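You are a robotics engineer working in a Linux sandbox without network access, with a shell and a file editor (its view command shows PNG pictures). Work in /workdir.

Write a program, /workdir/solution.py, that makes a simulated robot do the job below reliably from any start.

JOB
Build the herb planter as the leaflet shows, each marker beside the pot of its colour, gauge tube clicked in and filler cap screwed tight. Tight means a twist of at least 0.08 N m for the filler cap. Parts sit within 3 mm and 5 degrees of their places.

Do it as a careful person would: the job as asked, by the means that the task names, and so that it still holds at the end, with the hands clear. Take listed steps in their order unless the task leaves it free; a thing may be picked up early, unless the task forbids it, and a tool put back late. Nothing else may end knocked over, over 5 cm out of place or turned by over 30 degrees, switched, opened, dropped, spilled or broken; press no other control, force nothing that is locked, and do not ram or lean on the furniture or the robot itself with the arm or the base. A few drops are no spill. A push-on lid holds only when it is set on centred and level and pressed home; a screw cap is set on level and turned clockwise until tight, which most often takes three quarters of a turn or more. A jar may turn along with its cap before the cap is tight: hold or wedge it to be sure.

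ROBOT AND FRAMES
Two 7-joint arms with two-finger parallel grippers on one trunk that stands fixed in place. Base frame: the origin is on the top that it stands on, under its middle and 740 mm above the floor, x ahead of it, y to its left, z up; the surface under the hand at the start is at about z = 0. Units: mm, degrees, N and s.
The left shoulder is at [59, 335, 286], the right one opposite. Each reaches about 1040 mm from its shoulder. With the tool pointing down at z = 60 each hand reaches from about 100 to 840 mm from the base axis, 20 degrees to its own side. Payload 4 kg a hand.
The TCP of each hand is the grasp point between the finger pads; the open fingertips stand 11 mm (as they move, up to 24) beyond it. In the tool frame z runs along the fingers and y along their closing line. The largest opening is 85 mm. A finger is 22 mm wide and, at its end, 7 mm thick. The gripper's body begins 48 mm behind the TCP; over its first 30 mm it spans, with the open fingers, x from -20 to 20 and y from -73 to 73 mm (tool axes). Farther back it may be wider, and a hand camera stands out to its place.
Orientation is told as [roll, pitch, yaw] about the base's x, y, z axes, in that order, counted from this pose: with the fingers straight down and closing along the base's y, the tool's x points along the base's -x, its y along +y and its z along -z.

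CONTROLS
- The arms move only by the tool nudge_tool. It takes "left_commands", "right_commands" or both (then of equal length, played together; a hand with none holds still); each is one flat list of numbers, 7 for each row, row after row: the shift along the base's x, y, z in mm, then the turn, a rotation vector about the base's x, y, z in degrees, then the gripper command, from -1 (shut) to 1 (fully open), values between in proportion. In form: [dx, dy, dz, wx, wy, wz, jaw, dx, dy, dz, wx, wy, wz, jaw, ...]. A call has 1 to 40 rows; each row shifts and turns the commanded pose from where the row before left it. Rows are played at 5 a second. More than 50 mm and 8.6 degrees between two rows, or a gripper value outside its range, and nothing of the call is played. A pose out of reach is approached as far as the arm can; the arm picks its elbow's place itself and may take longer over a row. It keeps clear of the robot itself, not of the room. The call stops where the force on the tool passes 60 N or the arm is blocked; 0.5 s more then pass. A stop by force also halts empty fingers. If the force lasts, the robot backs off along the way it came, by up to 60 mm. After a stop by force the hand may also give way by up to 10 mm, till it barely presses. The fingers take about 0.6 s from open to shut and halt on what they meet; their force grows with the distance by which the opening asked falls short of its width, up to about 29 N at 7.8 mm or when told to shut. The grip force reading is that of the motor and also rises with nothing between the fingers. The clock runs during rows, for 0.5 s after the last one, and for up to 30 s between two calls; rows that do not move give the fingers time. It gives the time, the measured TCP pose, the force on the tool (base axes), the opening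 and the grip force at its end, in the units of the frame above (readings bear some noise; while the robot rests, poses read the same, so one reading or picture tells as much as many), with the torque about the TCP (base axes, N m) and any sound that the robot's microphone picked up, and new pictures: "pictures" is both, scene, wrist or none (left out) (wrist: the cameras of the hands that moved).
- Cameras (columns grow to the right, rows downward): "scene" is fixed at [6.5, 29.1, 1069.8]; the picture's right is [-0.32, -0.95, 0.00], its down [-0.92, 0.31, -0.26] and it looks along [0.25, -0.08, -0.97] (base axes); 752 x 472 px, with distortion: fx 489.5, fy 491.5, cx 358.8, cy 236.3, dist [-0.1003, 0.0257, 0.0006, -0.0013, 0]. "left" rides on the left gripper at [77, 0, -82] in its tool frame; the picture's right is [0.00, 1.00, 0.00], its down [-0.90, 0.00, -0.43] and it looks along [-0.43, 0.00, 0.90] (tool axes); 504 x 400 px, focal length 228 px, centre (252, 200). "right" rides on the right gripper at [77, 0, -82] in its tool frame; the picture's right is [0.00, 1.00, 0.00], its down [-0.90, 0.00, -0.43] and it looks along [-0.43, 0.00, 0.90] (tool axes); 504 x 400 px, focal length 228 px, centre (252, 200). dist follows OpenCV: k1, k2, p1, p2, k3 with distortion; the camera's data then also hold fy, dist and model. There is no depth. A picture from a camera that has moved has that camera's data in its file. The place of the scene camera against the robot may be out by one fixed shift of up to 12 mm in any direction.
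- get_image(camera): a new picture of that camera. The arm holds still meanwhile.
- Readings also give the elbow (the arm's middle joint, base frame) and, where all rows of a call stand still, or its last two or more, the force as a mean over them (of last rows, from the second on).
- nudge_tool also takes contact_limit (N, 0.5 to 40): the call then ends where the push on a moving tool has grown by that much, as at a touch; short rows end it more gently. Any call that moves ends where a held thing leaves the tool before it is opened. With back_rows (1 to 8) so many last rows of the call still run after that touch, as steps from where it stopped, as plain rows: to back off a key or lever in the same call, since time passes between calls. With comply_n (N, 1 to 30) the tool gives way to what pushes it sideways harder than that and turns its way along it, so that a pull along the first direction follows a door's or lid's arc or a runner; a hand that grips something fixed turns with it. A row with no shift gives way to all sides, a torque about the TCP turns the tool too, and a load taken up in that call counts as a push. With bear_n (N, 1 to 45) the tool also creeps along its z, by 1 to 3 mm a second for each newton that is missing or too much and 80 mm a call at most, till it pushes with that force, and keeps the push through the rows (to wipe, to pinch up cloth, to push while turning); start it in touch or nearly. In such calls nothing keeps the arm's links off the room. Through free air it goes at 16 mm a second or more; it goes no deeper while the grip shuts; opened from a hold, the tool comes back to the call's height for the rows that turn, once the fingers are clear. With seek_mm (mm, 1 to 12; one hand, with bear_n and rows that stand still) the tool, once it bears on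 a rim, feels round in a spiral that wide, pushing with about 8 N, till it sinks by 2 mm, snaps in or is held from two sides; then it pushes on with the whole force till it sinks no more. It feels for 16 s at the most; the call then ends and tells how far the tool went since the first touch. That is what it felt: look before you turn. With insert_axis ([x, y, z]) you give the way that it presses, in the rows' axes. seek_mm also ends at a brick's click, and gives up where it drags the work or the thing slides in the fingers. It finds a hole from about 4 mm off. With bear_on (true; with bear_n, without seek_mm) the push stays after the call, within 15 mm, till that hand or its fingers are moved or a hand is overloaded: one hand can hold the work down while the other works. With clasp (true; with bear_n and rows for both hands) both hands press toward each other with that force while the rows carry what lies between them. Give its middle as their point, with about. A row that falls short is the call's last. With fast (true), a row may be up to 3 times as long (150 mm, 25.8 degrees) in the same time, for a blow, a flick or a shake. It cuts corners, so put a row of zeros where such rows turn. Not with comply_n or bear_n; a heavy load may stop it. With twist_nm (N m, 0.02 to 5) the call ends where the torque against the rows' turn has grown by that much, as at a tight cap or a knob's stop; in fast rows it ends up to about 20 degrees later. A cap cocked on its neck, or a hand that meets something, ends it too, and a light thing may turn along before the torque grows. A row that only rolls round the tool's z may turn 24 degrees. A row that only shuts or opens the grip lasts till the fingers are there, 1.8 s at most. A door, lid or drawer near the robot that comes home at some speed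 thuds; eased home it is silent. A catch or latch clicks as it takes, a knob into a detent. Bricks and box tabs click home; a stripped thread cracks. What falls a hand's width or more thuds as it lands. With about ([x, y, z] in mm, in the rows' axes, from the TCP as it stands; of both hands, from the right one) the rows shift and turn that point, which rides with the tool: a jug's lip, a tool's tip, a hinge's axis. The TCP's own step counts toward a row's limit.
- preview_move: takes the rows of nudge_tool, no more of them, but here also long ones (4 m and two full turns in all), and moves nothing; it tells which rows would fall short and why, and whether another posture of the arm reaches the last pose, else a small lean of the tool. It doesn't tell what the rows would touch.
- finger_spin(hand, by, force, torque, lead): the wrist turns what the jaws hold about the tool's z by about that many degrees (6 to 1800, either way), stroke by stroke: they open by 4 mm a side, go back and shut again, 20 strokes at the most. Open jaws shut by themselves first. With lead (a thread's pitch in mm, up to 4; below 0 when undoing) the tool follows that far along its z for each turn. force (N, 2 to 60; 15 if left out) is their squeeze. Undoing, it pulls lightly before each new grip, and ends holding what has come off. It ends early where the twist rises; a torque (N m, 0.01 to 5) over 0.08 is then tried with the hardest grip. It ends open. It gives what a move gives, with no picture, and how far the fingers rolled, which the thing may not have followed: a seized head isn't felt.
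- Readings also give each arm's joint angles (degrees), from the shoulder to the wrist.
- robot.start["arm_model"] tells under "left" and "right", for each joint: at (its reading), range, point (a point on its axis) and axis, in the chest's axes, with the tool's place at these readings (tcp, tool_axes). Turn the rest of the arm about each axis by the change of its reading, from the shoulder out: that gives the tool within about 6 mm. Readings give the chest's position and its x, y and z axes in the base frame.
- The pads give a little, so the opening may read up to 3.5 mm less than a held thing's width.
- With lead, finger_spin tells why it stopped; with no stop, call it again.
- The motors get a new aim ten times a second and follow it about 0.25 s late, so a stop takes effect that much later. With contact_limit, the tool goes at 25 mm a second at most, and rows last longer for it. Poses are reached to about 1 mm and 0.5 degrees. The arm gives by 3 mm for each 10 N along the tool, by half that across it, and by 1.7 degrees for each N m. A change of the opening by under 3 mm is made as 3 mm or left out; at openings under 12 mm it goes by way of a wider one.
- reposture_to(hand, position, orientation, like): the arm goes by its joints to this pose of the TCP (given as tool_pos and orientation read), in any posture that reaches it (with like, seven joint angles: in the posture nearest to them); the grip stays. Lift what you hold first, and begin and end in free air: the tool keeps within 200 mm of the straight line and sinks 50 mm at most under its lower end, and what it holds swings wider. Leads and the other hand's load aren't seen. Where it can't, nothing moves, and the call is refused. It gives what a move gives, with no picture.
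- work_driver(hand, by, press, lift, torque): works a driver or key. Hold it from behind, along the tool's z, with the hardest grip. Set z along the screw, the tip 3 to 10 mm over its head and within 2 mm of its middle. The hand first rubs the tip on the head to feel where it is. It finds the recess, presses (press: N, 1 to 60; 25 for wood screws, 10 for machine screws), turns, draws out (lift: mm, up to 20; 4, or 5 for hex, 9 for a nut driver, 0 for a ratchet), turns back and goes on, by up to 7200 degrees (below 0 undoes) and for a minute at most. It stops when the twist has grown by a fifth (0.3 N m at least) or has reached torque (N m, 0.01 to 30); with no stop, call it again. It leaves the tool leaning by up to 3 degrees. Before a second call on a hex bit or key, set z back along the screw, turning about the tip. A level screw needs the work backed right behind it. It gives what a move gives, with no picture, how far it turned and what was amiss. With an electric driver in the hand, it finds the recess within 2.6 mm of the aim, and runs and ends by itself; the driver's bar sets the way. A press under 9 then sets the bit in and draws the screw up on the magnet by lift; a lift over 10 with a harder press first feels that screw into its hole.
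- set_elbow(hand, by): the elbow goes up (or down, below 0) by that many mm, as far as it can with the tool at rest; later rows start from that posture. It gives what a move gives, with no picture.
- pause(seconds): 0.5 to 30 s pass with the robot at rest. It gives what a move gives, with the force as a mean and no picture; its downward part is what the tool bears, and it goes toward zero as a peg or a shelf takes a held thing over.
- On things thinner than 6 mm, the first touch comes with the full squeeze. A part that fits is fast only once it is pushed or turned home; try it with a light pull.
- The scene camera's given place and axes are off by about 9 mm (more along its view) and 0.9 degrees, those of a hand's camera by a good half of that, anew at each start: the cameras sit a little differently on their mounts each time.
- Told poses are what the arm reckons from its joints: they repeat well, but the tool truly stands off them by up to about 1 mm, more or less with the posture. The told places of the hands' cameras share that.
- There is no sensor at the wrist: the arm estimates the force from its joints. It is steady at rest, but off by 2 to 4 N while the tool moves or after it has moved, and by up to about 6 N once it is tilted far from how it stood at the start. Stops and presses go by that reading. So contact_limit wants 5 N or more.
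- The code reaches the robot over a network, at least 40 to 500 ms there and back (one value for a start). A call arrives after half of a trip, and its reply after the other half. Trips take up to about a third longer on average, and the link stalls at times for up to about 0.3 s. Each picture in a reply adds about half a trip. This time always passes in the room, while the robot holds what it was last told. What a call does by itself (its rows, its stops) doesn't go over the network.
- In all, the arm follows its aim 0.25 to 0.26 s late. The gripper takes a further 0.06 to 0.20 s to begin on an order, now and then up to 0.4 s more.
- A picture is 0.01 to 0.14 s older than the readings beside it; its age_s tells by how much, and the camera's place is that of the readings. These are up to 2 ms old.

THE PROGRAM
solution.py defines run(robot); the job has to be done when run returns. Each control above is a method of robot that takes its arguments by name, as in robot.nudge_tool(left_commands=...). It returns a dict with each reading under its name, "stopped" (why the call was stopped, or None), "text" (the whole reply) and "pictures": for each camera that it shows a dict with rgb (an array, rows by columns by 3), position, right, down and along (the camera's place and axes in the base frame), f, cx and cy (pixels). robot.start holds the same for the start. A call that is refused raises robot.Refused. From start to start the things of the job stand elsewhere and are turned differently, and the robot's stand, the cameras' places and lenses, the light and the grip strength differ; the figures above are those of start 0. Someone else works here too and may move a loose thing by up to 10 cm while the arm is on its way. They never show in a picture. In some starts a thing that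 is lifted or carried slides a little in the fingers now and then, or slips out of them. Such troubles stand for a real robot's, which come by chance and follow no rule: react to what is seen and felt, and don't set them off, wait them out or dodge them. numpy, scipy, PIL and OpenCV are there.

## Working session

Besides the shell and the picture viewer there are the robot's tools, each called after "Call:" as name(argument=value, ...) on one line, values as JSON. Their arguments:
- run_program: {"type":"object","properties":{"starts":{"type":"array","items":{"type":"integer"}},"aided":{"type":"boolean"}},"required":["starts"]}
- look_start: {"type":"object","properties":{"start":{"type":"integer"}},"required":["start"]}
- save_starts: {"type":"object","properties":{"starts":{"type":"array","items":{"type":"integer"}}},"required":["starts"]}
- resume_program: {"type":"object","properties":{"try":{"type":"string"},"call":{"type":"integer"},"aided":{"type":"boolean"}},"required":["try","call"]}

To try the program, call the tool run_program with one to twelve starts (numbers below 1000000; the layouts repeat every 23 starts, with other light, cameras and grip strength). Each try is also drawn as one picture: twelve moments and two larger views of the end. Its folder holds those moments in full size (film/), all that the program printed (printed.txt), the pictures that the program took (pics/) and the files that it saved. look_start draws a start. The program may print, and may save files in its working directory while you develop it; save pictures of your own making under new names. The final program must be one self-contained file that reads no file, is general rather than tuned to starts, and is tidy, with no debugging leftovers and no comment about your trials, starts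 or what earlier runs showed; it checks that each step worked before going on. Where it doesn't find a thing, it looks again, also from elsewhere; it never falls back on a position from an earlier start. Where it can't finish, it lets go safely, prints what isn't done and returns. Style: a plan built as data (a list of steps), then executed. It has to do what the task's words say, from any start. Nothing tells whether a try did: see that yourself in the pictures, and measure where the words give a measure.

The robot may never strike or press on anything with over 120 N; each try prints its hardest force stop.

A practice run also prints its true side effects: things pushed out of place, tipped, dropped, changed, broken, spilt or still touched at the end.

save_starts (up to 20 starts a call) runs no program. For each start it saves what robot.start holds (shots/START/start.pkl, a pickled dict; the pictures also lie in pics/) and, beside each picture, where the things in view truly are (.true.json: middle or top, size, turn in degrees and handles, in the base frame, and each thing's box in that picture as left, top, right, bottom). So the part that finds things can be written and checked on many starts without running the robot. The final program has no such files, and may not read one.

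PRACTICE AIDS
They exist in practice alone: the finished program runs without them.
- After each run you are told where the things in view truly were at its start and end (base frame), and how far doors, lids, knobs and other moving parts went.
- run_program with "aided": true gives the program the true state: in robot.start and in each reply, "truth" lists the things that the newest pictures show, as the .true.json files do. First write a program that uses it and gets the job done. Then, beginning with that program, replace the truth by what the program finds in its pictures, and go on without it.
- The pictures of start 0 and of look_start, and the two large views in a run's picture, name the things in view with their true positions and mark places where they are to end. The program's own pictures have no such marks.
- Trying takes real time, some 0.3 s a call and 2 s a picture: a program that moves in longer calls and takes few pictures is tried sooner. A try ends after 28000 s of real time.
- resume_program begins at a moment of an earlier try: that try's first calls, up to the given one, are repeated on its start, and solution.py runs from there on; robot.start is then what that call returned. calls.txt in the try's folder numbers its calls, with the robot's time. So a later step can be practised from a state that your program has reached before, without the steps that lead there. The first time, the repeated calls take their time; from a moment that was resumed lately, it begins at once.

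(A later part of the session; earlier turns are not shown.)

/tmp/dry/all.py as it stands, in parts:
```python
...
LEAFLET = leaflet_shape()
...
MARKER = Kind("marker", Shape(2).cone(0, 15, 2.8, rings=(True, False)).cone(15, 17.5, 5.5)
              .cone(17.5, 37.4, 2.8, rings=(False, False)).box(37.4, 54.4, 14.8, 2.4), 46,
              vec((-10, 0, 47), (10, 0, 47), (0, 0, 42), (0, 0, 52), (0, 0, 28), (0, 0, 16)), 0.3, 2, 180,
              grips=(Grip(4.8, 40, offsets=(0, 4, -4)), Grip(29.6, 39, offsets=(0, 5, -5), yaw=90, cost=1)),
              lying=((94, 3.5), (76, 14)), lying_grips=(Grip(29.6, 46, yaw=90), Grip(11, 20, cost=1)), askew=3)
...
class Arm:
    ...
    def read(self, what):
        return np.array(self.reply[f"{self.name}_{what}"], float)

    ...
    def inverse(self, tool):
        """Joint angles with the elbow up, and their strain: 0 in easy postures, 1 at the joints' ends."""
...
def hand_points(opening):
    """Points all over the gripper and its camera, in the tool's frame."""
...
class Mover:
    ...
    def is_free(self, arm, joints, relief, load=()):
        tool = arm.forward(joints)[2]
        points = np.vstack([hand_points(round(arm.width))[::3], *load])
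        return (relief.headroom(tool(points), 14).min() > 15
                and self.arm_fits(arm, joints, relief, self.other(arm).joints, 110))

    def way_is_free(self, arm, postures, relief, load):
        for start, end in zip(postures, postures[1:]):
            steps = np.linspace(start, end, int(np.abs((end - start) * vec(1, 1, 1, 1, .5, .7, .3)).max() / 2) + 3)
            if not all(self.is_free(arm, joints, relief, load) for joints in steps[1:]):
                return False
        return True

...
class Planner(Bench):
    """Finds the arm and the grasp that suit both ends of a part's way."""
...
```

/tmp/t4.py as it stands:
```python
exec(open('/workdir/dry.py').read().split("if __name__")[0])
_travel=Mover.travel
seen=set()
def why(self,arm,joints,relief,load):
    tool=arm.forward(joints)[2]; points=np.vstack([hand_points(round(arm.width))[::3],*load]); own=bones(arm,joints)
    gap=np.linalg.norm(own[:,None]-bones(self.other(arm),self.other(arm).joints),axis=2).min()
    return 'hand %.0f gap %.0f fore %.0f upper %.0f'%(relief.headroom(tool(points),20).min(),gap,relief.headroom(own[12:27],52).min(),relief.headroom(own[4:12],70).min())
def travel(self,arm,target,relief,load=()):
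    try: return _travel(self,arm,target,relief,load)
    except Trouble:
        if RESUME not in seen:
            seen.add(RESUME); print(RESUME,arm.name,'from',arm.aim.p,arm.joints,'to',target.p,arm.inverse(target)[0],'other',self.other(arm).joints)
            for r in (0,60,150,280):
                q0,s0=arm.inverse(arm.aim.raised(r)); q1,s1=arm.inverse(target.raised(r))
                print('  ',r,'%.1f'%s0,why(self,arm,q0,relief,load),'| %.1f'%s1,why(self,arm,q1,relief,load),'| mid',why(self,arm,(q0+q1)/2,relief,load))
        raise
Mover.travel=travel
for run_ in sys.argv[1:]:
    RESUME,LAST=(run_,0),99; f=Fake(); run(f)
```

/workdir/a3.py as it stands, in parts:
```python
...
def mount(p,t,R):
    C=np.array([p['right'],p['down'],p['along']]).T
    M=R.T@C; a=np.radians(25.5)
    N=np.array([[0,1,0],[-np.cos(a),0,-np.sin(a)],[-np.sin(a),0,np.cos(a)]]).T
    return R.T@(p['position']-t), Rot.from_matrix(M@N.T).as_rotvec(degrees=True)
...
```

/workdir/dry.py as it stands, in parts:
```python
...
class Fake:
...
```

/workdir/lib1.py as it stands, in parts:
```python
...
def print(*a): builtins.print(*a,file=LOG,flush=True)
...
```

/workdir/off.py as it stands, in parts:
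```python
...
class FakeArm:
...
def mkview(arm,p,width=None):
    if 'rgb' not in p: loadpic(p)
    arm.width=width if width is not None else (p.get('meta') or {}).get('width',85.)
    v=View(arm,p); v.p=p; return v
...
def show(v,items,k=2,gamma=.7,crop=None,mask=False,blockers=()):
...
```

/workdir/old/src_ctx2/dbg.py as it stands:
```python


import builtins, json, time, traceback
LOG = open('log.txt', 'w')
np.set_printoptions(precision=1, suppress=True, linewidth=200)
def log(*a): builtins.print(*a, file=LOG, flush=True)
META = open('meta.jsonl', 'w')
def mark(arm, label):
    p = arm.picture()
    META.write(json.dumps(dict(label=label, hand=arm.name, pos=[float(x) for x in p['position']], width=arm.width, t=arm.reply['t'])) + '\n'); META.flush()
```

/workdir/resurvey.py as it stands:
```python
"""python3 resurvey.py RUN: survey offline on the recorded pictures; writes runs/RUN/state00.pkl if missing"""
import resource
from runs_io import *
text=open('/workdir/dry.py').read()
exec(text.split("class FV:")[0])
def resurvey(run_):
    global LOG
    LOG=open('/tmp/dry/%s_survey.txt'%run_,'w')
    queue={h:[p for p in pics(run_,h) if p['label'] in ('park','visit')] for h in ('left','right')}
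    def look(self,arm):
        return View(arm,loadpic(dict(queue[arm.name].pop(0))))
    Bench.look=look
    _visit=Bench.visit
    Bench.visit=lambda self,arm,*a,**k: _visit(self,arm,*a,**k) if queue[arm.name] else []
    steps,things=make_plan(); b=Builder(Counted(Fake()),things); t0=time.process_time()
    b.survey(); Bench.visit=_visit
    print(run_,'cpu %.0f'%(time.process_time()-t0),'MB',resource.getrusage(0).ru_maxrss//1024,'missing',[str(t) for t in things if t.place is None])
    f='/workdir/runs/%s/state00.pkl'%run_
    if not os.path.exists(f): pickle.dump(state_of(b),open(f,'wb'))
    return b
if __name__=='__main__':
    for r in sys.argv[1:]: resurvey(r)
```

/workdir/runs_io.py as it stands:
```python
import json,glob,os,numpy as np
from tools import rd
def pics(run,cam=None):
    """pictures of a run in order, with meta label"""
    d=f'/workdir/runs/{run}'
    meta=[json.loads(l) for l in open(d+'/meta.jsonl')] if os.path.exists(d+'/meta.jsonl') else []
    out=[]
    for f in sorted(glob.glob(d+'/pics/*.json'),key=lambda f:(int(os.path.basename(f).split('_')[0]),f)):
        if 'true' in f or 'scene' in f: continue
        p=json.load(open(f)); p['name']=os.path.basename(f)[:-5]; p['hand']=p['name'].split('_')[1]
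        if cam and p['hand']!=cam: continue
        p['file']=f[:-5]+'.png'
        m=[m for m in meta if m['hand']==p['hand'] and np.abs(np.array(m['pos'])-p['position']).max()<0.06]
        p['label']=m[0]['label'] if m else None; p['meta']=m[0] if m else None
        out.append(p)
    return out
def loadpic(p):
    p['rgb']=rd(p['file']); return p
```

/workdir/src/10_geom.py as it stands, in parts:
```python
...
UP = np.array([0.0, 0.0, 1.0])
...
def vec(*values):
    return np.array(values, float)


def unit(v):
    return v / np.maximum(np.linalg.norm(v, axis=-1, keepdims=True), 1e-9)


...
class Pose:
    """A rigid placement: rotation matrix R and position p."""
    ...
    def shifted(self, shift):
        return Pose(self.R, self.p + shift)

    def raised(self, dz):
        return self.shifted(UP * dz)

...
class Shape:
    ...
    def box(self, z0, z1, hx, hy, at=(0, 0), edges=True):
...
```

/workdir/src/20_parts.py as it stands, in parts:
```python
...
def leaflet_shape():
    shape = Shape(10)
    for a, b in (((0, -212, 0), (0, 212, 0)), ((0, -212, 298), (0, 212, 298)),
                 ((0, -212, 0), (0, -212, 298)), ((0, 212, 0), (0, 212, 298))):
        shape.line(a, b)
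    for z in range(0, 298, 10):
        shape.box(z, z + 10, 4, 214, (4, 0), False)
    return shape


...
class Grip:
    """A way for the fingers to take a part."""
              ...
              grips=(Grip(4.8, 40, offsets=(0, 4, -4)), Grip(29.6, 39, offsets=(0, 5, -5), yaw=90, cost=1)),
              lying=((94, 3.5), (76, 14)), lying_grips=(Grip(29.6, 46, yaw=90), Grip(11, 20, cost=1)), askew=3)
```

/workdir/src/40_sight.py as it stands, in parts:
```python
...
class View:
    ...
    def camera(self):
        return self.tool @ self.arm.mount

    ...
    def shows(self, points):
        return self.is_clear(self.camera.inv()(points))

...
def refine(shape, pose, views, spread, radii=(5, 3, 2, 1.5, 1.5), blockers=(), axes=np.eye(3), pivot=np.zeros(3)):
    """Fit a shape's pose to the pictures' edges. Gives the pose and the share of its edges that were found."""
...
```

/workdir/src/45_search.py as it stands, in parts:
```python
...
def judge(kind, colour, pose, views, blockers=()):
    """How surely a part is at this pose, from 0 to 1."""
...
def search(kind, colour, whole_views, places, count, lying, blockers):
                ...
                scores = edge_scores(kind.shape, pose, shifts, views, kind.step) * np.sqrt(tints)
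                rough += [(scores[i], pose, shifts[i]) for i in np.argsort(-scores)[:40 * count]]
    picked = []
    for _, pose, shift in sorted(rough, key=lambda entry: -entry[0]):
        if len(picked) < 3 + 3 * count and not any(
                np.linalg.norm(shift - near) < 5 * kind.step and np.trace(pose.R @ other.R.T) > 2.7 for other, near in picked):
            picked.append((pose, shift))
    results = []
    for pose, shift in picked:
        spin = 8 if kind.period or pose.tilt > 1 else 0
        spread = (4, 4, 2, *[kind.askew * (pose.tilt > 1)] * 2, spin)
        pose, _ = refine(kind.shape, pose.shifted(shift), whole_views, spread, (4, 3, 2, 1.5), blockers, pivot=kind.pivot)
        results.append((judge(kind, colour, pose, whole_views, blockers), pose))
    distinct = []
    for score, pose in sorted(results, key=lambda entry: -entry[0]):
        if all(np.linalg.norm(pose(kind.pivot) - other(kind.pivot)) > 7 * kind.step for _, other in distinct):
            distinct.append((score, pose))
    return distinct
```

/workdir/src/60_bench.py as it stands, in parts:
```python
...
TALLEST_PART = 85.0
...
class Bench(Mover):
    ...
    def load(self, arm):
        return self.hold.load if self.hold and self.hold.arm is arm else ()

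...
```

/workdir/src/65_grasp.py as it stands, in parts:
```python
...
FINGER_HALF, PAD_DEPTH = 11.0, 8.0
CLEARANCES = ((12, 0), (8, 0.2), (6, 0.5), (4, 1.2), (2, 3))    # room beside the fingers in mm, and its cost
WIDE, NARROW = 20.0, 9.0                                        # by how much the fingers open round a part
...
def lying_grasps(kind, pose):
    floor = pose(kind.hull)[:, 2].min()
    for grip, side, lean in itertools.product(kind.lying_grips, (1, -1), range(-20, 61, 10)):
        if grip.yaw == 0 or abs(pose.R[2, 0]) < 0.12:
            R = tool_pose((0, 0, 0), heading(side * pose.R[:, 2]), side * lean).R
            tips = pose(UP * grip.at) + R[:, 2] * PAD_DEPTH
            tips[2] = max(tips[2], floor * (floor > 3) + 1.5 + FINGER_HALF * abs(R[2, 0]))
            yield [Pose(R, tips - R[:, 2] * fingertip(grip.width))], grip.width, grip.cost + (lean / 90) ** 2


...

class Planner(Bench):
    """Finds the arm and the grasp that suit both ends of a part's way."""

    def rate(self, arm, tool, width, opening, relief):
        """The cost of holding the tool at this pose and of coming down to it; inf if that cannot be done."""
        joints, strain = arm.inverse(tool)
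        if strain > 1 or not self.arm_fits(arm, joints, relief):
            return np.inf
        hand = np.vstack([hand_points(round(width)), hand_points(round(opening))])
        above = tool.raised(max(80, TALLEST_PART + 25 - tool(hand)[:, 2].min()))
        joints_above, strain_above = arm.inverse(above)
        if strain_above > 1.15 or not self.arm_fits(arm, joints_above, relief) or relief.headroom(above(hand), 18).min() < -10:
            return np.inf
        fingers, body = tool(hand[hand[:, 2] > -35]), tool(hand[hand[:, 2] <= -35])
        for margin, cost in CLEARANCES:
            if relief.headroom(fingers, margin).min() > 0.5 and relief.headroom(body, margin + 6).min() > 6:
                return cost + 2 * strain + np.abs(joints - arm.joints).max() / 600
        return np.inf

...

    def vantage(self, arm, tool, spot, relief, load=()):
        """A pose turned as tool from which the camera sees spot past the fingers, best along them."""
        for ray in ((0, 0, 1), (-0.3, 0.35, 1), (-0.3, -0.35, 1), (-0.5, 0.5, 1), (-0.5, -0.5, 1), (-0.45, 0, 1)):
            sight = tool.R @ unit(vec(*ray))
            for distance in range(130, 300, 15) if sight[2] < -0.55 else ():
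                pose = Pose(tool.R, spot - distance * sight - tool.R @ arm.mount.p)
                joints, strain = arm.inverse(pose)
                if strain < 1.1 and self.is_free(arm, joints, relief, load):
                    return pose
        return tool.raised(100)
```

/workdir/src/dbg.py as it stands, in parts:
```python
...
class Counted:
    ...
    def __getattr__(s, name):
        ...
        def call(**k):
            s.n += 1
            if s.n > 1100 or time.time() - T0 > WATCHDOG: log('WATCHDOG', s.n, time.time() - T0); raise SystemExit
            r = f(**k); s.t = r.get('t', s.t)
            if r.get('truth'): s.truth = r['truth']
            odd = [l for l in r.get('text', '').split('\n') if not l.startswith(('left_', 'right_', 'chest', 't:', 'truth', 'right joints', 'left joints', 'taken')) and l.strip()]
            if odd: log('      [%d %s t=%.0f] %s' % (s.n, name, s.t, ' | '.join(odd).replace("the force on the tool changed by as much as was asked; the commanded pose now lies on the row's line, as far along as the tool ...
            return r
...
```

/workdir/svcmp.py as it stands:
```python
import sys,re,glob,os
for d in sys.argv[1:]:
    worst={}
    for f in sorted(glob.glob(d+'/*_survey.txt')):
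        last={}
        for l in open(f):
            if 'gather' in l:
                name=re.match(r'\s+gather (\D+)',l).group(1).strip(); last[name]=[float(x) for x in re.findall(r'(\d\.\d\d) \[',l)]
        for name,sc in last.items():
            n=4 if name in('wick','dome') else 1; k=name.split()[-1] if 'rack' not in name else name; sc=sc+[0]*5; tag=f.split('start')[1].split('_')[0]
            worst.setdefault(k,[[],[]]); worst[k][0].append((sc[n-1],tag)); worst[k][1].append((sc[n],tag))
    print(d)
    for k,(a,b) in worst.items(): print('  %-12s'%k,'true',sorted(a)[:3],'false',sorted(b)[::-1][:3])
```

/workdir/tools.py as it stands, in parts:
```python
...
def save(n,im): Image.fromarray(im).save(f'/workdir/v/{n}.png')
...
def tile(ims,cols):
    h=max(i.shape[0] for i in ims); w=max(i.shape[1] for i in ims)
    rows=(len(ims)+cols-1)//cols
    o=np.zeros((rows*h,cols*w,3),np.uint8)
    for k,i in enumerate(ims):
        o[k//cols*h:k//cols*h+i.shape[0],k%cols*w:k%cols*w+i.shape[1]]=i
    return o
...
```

```bash
cd /workdir; grep -v "head pan" runs/015_start8/log.txt | head -16 | cut -c1-150; sed -i "s/'left joints', 'taken')/'left joints', 'taken', 'head pan')/" src/dbg.py; python3 - <<'E'
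from runs_io import *
for p in pics('015_start8'): print(p['name'],p['label'],end=' | ')
E
```

```text
   gather tank 0.58 [ 266.6 -173.5    3.6] 179 0 | 0.37 [ 326.5 -174.3    4. ] -1 0
  seat right [ 2.7 -1.4  3.9  0.4  0.2  0. ] [0.3 0.1]
  seat left [-4.8  1.5 -1.8 -0.1  0.1 -0.2] [0.4 0. ]
   gather tank 0.73 [ 262.2 -176.    -0.1] 179 0 | 0.47 [ 322.3 -176.8   -0. ] -1 0
   gather deck 0.84 [ 231.2 -475.8    0.5] 82 0 | 0.51 [ 222.4 -535.     0.4] -98 0
   gather green pot 0.75 [361.7 -21.5   0.2] 0 0
   gather purple pot 0.77 [128.7   4.5   0.4] -0 0
   gather yellow pot 0.80 [222.7  14.8   0.6] 0 0
   gather orange pot 0.77 [259.4 114.1   0.2] 0 0
   gather filler cap 0.79 [464.4 -94.1  -0.1] -0 0
  seat right [ 2.6 -1.2  4.   0.5  0.3  0. ]
  seat left [-5.1  1.  -1.7 -0.3  0.2 -0.2]
   gather float rack 0.80 [ 459.4 -479.1    0. ] 90 0 | 0.55 [ 459.5 -548.1   -0.1] 90 0
   gather marker rack 0.77 [473.8 112.9   0.6] 90 0 | 0.57 [473.7 165.4   0.3] 90 0
   gather float 0.70 [ 459.1 -538.6    4.3] 0 0
   gather dome 0.58 [151.9 186.9   0.3] -0 0 | 0.57 [343.1 204.1   0.6] -0 0 | 0.50 [ 56.5 235.3   0.4] -0 0 | 0.46 [392.8 285.   -0.1] -0 0 | 0.28 [6
000_left None | 000_right None | 007_right park | 008_left park | 009_left park | 012_right visit | 013_left park | 015_right visit | 016_left park | 019_right visit | 020_left park | 023_right visit | 024_left park | 026_right visit | 027_left None | 031_right visit | 035_left visit | 036_right None | 038_left visit | 039_right None | 042_left visit | 043_right None | 046_left visit | 047_right None | 050_left visit | 051_right None | 054_left visit | 055_right None | 058_left visit | 063_right visit | 064_left None | 067_right visit | 068_left None | 071_right visit | 072_left None | 074_right visit | 
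```

```bash
cd /workdir; python3 - <<'E'
p='resurvey.py'; s=open(p).read()
s=s.replace("    def look(self,arm):","    queue={h:[p for i,p in enumerate(q) if i==0 or p['position']!=q[i-1]['position']] for h,q in queue.items()}\n    queue={h:[p for i,p in enumerate(q) if i==0 or p['label']!='park'] for h,q in queue.items()}\n    def look(self,arm):")
open(p,'w').write(s)
E
rm runs/015_start{1,3,4,6,9,10,11}/state00.pkl; (timeout 550 python3 resurvey.py 015_start{1,2,3,4,5} > /tmp/r1.txt 2>&1 &) ; timeout 550 python3 resurvey.py 015_start{6,7,8,9,10,11}; cat /tmp/r1.txt; python3 svcmp.py /tmp/dry; grep "yellow marker" /tmp/dry/015_start4_survey.txt
```

```text
015_start6 cpu 57 MB 418 missing []
015_start7 cpu 45 MB 423 missing []
015_start8 cpu 45 MB 423 missing []
015_start9 cpu 47 MB 423 missing []
015_start10 cpu 51 MB 423 missing []
015_start11 cpu 50 MB 424 missing []
015_start1 cpu 53 MB 423 missing []
015_start2 cpu 39 MB 423 missing []
015_start3 cpu 44 MB 423 missing []
015_start4 cpu 47 MB 423 missing []
015_start5 cpu 45 MB 423 missing []
/tmp/dry
  tank         true [(0.52, '3'), (0.54, '7'), (0.65, '5')] false [(0.49, '11'), (0.47, '9'), (0.47, '8')]
  deck         true [(0.78, '7'), (0.81, '3'), (0.81, '6')] false [(0.53, '1'), (0.52, '11'), (0.5, '8')]
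  pot          true [(0.69, '2'), (0.72, '2'), (0.72, '5')] false [(0.06, '6'), (0.06, '11'), (0.05, '9')]
  cap          true [(0.78, '6'), (0.79, '8'), (0.8, '5')] false [(0, '9'), (0, '8'), (0, '7')]
  float rack   true [(0.7, '7'), (0.76, '9'), (0.79, '5')] false [(0.62, '4'), (0.62, '11'), (0.58, '8')]
  marker rack  true [(0.73, '7'), (0.74, '5'), (0.77, '6')] false [(0.62, '11'), (0.61, '3'), (0.6, '5')]
  float        true [(0.66, '5'), (0.67, '7'), (0.7, '1')] false [(0.16, '5'), (0, '9'), (0, '8')]
  dome         true [(0.46, '10'), (0.46, '8'), (0.48, '11')] false [(0.33, '2'), (0.28, '8'), (0.28, '11')]
  tube         true [(0.54, '7'), (0.55, '8'), (0.56, '1')] false [(0.33, '6'), (0.3, '2'), (0.27, '10')]
  marker       true [(0.35, '4'), (0.59, '1'), (0.61, '5')] false [(0.41, '1'), (0.34, '9'), (0.28, '7')]
  wick         true [(0.43, '5'), (0.46, '11'), (0.46, '3')] false [(0.43, '10'), (0.36, '2'), (0.32, '6')]
   gather yellow marker 0.35 [484.7   4.6   2.6] 108 77
```

```bash
cd /workdir; grep -E "seat|tank" /tmp/dry/015_start{3,7}_survey.txt | cut -c10-150; cat > /tmp/t6.py <<'E'
exec(open('/workdir/off.py').read())
import pickle
run='015_start4'
S=pickle.load(open(f'/workdir/runs/{run}/state00.pkl','rb'))
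arms={h:FakeArm(h) for h in ('right','left')}
for h,(R,p,tint,op) in zip(('right','left'),S['arms']): arms[h].mount=Pose(R,p); arms[h].tint=tint; arms[h].calibrated=True
pose=Pose(*S['things'][17][0]); L=[(LEAFLET,Pose(*S['leaflet']))]
vs=[mkview(arms[p['hand']],p,85.) for p in pics(run) if p['label']=='visit']
vs=sorted([v for v in vs if v.shows(pose(MARKER.spots)).all()],key=lambda v:np.linalg.norm(v.camera.p-pose.p))
print(len(vs))
p2,s=refine(MARKER.shape,pose.shifted(pose.R[:,2]*6),vs,(4,4,4,10,10,10),(5,4,3,2,1.5,1.5),L,pivot=MARKER.pivot); print(p2.p,p2.tilt,p2.R[2,0],s,judge(MARKER,'yellow',p2,vs,L),p2(UP*27.5))
save('a',tile([show(v,[(MARKER.shape,q)],4,crop=80,blockers=L) for q in (pose,p2) for v in vs[:3]],3))
E
python3 /tmp/t6.py
```

```text
015_start3_survey.txt:   gather tank 0.53 [ 289.1 -149.3    4.6] -92 0 | 0.33 [292.  -88.7   0.4] 89 0
015_start3_survey.txt:  seat right [-0.4  2.  10.4  0.4  0.1  0.2] [0.4 0. ]
015_start3_survey.txt:  seat left [-1.6  6.4 -2.3 -0.2  0.1 -0.5] [0.3 0.1]
015_start3_survey.txt:   gather tank 0.52 [ 292.5 -147.9   -0.3] -92 0 | 0.39 [292.6 -89.1  -0.2] 89 0
015_start3_survey.txt:  seat right [-1.   1.9 10.7  0.4  0.2  0.2]
015_start3_survey.txt:  seat left [-2.1  5.3 -2.5 -0.5  0.2 -0.6]
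015_start7_survey.txt:   gather tank 0.50 [ 285.9 -201.6   -4. ] -93 0 | 0.31 [ 290.  -144.2    0.6] 87 0
015_start7_survey.txt:  seat right [-2.6  5.8 -1.9 -0.   0.4  0.2] [0.3 0.1]
015_start7_survey.txt:  seat left [ 2.8 -0.7 -1.1 -0.1 -0.2  0.4] [0.2 0.1]
015_start7_survey.txt:   gather tank 0.54 [ 287.4 -196.4    0.1] -92 0 | 0.35 [ 290.  -137.1    0. ] 88 0
015_start7_survey.txt:  seat right [-2.8  5.9 -1.8 -0.   0.4  0.2]
015_start7_survey.txt:  seat left [ 2.7 -0.7 -1.1 -0.1 -0.1  0.4]
4
[490.44   6.93   4.33] 76.74356634550143 -0.2646166155338845 0.5551671369003671 0.5712856524574959 [516.03  14.78  10.64]
```

View /workdir/v/a.png

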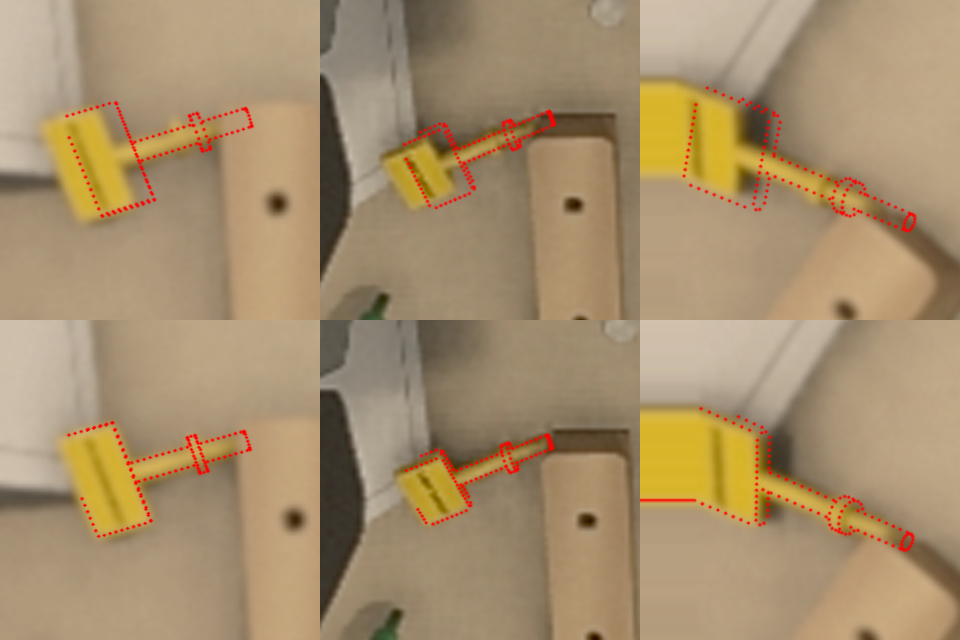

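```bash
cd /workdir; python3 - <<'E'
p='src/45_search.py'; s=open(p).read()
a=s.index("    for pose, shift in picked:"); b=s.index("    distinct = []")
s=s[:a]+'''    for pose, shift in picked:
        lies = pose.tilt > 1
        spread = (4, 4, 2, *[3 * kind.askew * lies] * 2, 8 if kind.period or lies else 0)
        for along in (0, -6, 6) if lies else (0,):
            fitted, _ = refine(kind.shape, pose.shifted(shift + along * pose.R[:, 2]), whole_views, spread, (4, 3, 2, 1.5),
                               blockers, pivot=kind.pivot)
            results.append((judge(kind, colour, fitted, whole_views, blockers), fitted))
'''+s[b:]
open(p,'w').write(s)
E
rm runs/015_start4/state00.pkl; (python3 resurvey.py 015_start4; grep -E "yellow marker|tube" /tmp/dry/015_start4_survey.txt; python3 dry.py 015_start4 | uniq; grep -A30 "STEP 18" /tmp/dry/015_start4.txt | grep -vE "held|refit|judge|share|in hand|check" | head -14 | cut -c1-150) > /tmp/r1.txt 2>&1 &
cat > /tmp/t7.py <<'E'
exec(open('/tmp/t4.py').read().split("for run_ in sys.argv")[0])
_v=Planner.vantage
def v(self,arm,tool,spot,relief,load=()):
    p=_v(self,arm,tool,spot,relief,load); print('vantage',p.p,'for',tool.p,arm.width,why(self,arm,arm.inverse(p)[0],relief,load)) if tool.p[1]>370 else 0; return p
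Planner.vantage=v
RESUME,LAST=('015_start3',0),99; f=Fake(); run(f)
E
python3 /tmp/t7.py | head; wait; cat /tmp/r1.txt
```

```text
vantage [209.5 282.6 139.9] for [208.5 375.8  72.6] 22.600000000000005 hand 29 gap 153 fore 172 upper 353
015_start4 cpu 57 MB 416 missing []
   gather gauge tube 0.59 [ 427.4 -302.5   16. ] 145 95
   gather yellow marker 0.59 [490.8   7.    3.3] 103 75 | 0.34 [500.2   9.8   7.5] 113 93
015_start4 13s sim 777 strain 0.9 GIVEN UP the yellow marker was not found 1.1 0.5 0.0 1.7 0.7 2.4 1.7 inf 2.5 0.2 3.1 0.1 2.0 0.5 0.1 0.8 0.8 4.3 1.8
     STEP 18 yellow marker  TROUBLE the yellow marker was not found
STEP 18 yellow marker call 307 t 740 cpu 13 real 12
  TROUBLE the yellow marker was not found
  TROUBLE the yellow marker was not found
  TROUBLE the yellow marker was not found
  TROUBLE the yellow marker was not found
GIVEN UP the yellow marker was not found
```

```bash
cd /workdir; python3 - <<'E'
p='src/65_grasp.py'; s=open(p).read()
a=s.index("    def vantage(self")
s=s[:a]+'''    def vantage(self, arm, tool, spot, relief, load=()):
        """A pose turned as tool from which the camera sees spot past the fingers, best along them."""
        above = overhead(tool, np.vstack([hand_points(round(arm.width)), *load]))
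        for ray in ((0, 0, 1), (-0.3, 0.35, 1), (-0.3, -0.35, 1), (-0.5, 0.5, 1), (-0.5, -0.5, 1), (-0.45, 0, 1)):
            sight = tool.R @ unit(vec(*ray))
            for distance in range(130, 300, 15) if sight[2] < -0.55 else ():
                pose = Pose(tool.R, spot - distance * sight - tool.R @ arm.mount.p)
                joints, strain = arm.inverse(pose)
                onward = [joints, arm.inverse(Pose(tool.R, (*tool.p[:2], max(pose.p[2], above.p[2]))))[0]]
                if strain < 1.1 and self.is_free(arm, joints, relief, load) and self.way_is_free(arm, onward, relief, load):
                    return pose
        return above
'''
s=s.replace("above = tool.raised(max(80, TALLEST_PART + 25 - tool(hand)[:, 2].min()))","above = overhead(tool, hand)")
s=s.replace('''class Planner(''','''def overhead(tool, points):
    """The tool raised so far that these points of it are above any loose part."""
    return tool.raised(max(80, TALLEST_PART + 25 - tool(points)[:, 2].min()))


class Planner(''')
open(p,'w').write(s)
E
python3 /tmp/t5.py 015_start4 18 2 | grep pick | cut -c1-150
```

```text
pick right 1.0 [ 42  44   0 103  31  16 125] 0.80 0.30 gap 447 True [(-3, 50), (-11, 50), (-18, 50)] inf
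pick right 1.0 [ 39  47   0  92   7  31 151] 0.63 0.69 gap 441 True [(-11, 55), (-11, 55), (-18, 47)] inf
pick right 1.0 [ 37  51   0  80   0  48 159] 0.86 0.86 gap 441 True [(-11, 34), (-18, 25), (-18, 25)] inf
pick right 1.0 [ 35  58   0  65  -3  65 163] 0.95 0.93 gap 448 False [(-14, 4), (-14, 4), (-15, -5)] inf
pick right 1.0 [ 34  66   0  48  -5  83 164] 0.99 0.96 gap 468 False [(-10, -22), (-11, -22), (-13, -31)] inf
pick right 1.1 [ 32  79   0  23  -8 106 163] 1.10 1.21 gap 503 False [(-15, -61), (-23, -70), (-29, -70)] inf
pick right 1.0 [ 42  44   0 103  31  16 -54] 0.80 0.28 gap 447 True [(-3, 17), (-11, 17), (-18, 8)] inf
pick right 1.0 [ 39  47   0  92   7  31 -28] 0.03 0.00 gap 441 True [(-11, -23), (-11, -32), (-18, -41)] inf
pick right 1.0 [ 37  51   0  80   0  48 -20] 0.00 0.00 gap 441 True [(-11, -76), (-18, -76), (-18, -84)] inf
pick right 1.0 [ 35  58   0  65  -3  65 -16] 0.00 0.00 gap 448 False [(-14, -112), (-14, -118), (-15, -127)] inf
pick right 1.0 [ 34  66   0  48  -5  83 -15] 0.13 0.30 gap 468 False [(-10, -157), (-11, -157), (-13, -163)] inf
pick right 1.1 [ 32  79   0  23  -8 106 -16] 1.10 1.21 gap 503 False [(-15, -195), (-23, -195), (-29, -198)] inf
pick left 1.0 [-45  46   0  97 -35  31 -87] 0.04 0.00 gap 427 True [(-3, 50), (-11, 50), (-18, 50)] inf
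pick left 1.0 [ -40   47    0   91  -14   36 -111] 0.00 0.00 gap 437 True [(-11, 55), (-11, 55), (-18, 47)] inf
pick left 1.0 [ -35   50    0   83    0   45 -127] 0.00 0.00 gap 453 True [(-11, 34), (-18, 25), (-18, 25)] inf
pick left 1.0 [ -30   54    0   74    8   57 -137] 0.25 0.21 gap 475 False [(-14, 4), (-14, 4), (-15, -5)] inf
pick left 1.0 [ -27   60    0   64   14   70 -142] 0.39 0.33 gap 501 False [(-10, -22), (-11, -22), (-13, -31)] inf
pick left 1.1 [ -24   67    0   51   19   84 -144] 0.46 0.38 gap 533 False [(-15, -61), (-23, -70), (-29, -70)] inf
pick left 1.2 [ -21   76    0   36   23   99 -144] 0.67 0.71 gap 574 False [(-30, -127), (-30, -127), (-39, -136)] inf
pick left 1.0 [-45  46   0  97 -35  31  92] 0.04 0.00 gap 427 True [(-3, 17), (-11, 17), (-18, 8)] inf
pick left 1.0 [-40  47   0  91 -14  36  68] 0.00 0.00 gap 437 True [(-11, -23), (-11, -32), (-18, -41)] inf
pick left 1.0 [-35  50   0  83   0  45  52] 0.00 0.00 gap 453 True [(-11, -76), (-18, -76), (-18, -84)] inf
pick left 1.0 [-30  54   0  74   8  57  42] 0.00 0.00 gap 475 False [(-14, -112), (-14, -118), (-15, -127)] inf
pick left 1.0 [-27  60   0  64  14  70  37] 0.00 0.00 gap 501 False [(-10, -157), (-11, -157), (-13, -163)] inf
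pick left 1.1 [-24  67   0  51  19  84  35] 0.00 0.07 gap 533 False [(-15, -195), (-23, -195), (-29, -198)] inf
pick left 1.2 [-21  76   0  36  23  99  35] 0.67 0.71 gap 574 False [(-30, -222), (-30, -222), (-39, -231)] inf
```

```bash
cd /workdir; python3 - <<'E'
p='src/20_parts.py'; s=open(p).read()
s=s.replace('''    for z in range(0, 298, 10):
        shape.box(z, z + 10, 4, 214, (4, 0), False)
''','''    for z0, z1 in itertools.pairwise([*range(0, 40, 4), *range(40, 301, 10)]):
        shape.box(z0, z1, 4, 214, (4, 0), False)
''').replace("Grip(11, 20, cost=1))","Grip(11, 20, cost=1), Grip(11, 16, cost=1))")
open(p,'w').write(s)
p='src/65_grasp.py'; s=open(p).read()
s=s.replace("range(-20, 61, 10)","range(-40, 61, 10)").replace("(4, 1.2), (2, 3))    #","(4, 1.2), (2, 3), (0, 6))    #")
open(p,'w').write(s)
E
python3 /tmp/t5.py 015_start4 18 2 | grep pick | grep -v inf| cut -c1-150; (timeout 500 python3 dry.py 014_start0 015_start{1,2,3,4,5} | uniq > /tmp/r1.txt) &  timeout 500 python3 dry.py 015_start{6,7,8,9,10,11} | uniq; wait; cat /tmp/r1.txt
```

```text
pick right 1.0 [ 37  51   0  80   0  48 159] 0.86 0.86 gap 441 True [(-11, 34), (-18, 25), (-18, 25)] 8.0
pick left 1.0 [ -35   50    0   83    0   45 -127] 0.00 0.00 gap 453 True [(-11, 34), (-18, 25), (-18, 25)] 6.2
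015_start6 14s sim 811 strain 0.9 END 333 811.386667926809 1.1 0.0 2.3 0.9 1.6 1.8 1.9 inf 2.7 0.3 2.8 0.2 1.9 0.7 0.4 0.1 0.8 1.9 2.9 2.2 1.9
015_start7 13s sim 814 strain 0.5 END 368 814.1893064650957 1.3 1.1 0.7 1.2 0.7 1.3 1.7 inf 2.4 0.3 3.1 0.8 3.7 0.2 0.5 0.8 0.8 3.3 3.2 3.5 1.4
015_start8 13s sim 795 strain 0.9 END 365 795.009046190667 1.1 1.1 1.1 0.7 1.6 1.7 1.7 inf 3.3 0.1 3.1 0.5 2.7 0.1 0.7 2.7 0.8 2.2 1.2 1.5 1.4
015_start9 14s sim 822 strain 0.8 END 337 822.2497249049351 1.9 0.5 1.6 2.0 0.5 3.1 1.7 inf 2.8 0.1 2.8 0.9 2.1 1.1 0.2 1.1 0.1 1.6 1.9 1.8 1.4
015_start10 14s sim 879 strain 1.1 END 345 878.9919225461226 1.2 0.1 1.4 1.4 0.8 3.0 1.3 inf 3.3 0.6 4.2 1.0 4.1 0.2 0.5 0.9 1.1 3.4 1.5 3.2 5.4
015_start11 13s sim 823 strain 0.8 END 335 822.5693261645766 1.1 0.7 0.5 1.8 0.9 1.1 1.7 inf 2.8 0.1 3.8 0.3 3.8 0.5 0.4 0.5 0.8 1.6 1.9 1.5 1.5
014_start0 13s sim 796 strain 0.6 END 366 795.6566666641593 1.1 0.7 0.7 1.2 0.9 3.0 1.7 inf 2.2 0.1 3.1 0.8 2.0 0.5 0.1 0.8 0.5 1.5 1.5 1.5 1.7
015_start1 15s sim 847 strain 1.3 END 350 846.8619703230129 1.1 0.7 1.9 1.6 0.4 inf 1.5 1.9 inf 2.2 0.5 2.0 0.7 2.0 0.9 0.5 0.5 0.8 3.4 3.8 1.5 3.7
015_start2 60s sim 697 strain 0.4 GIVEN UP no grasp takes the green marker to its place 0.5 0.7 1.8 0.7 1.2 inf 2.1 1.0 inf 2.0 0.1 2.8 0.7 1.9 2.1 1.6 0.8 0.1 inf inf inf inf
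     STEP 16 green marker  TROUBLE no grasp takes the green marker to its place
015_start3 12s sim 807 strain 0.8 END 334 807.1790992701187 0.8 0.8 0.7 0.7 0.6 1.4 1.7 inf 2.7 0.1 3.1 0.9 2.1 0.1 0.7 0.5 1.2 1.6 1.5 1.9 2.8
015_start4 14s sim 739 strain 0.9 GIVEN UP no grasp takes the yellow marker to its place 1.1 0.5 0.0 1.7 0.7 2.4 1.7 inf 2.5 0.2 3.1 0.1 2.0 0.5 0.1 0.8 0.8 4.3 1.8 inf inf inf inf
     STEP 18 yellow marker  TROUBLE no grasp takes the yellow marker to its place
015_start5 14s sim 812 strain 0.9 END 369 811.5220176647816 1.1 0.7 0.7 1.6 0.7 2.6 1.7 inf 3.1 0.4 2.7 0.8 2.3 0.1 0.5 0.5 0.9 1.6 2.0 1.9 3.5
```

```bash
cd /workdir && ls && wc -l src/*.py && cat mk.sh
```

```text
__pycache__
a1.py
a2.py
a3.py
a4.py
a5.py
a6.py
a7.py
b1.py
b2.py
b3.py
b4.py
b5.py
b6.py
b7.py
b8.py
b9.py
c1.py
dev.py
dims.py
dry.py
lib0.py
lib1.py
mk.sh
off.py
old
ov.py
pics
resurvey.py
runs
runs_io.py
shots
solution.py
src
start0
svcmp.py
tools.py
v
  193 src/10_geom.py
  117 src/20_parts.py
  145 src/30_arm.py
   34 src/35_hand.py
  276 src/40_sight.py
   77 src/45_search.py
  125 src/50_room.py
   13 src/55_table.py
  166 src/60_bench.py
  176 src/65_grasp.py
  291 src/70_job.py
   27 src/80_plan.py
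   44 src/dbg.py
   35 src/x_high.py
   48 src/x_mech.py
   14 src/x_mech2.py
   29 src/x_mechlib.py
   32 src/x_run.py
   40 src/x_survey.py
   36 src/x_survey2.py
 1918 total
#!/bin/sh
# ./mk.sh [extra files]: development build;  ./mk.sh final: clean build
cd /workdir
if [ "$1" = final ]; then
  cat src/[1-9]*.py | python3 -c "
import sys,re
for l in sys.stdin:
    m=re.match(r'(\s*).*#dbg(?::(.*))?$',l)
    if not m: sys.stdout.write(l)
    elif m.group(2): sys.stdout.write(m.group(1)+m.group(2)+'\n')
" > solution.py
else cat src/[1-9]*.py src/dbg.py "$@" > solution.py; fi
python3 -m py_compile solution.py
```

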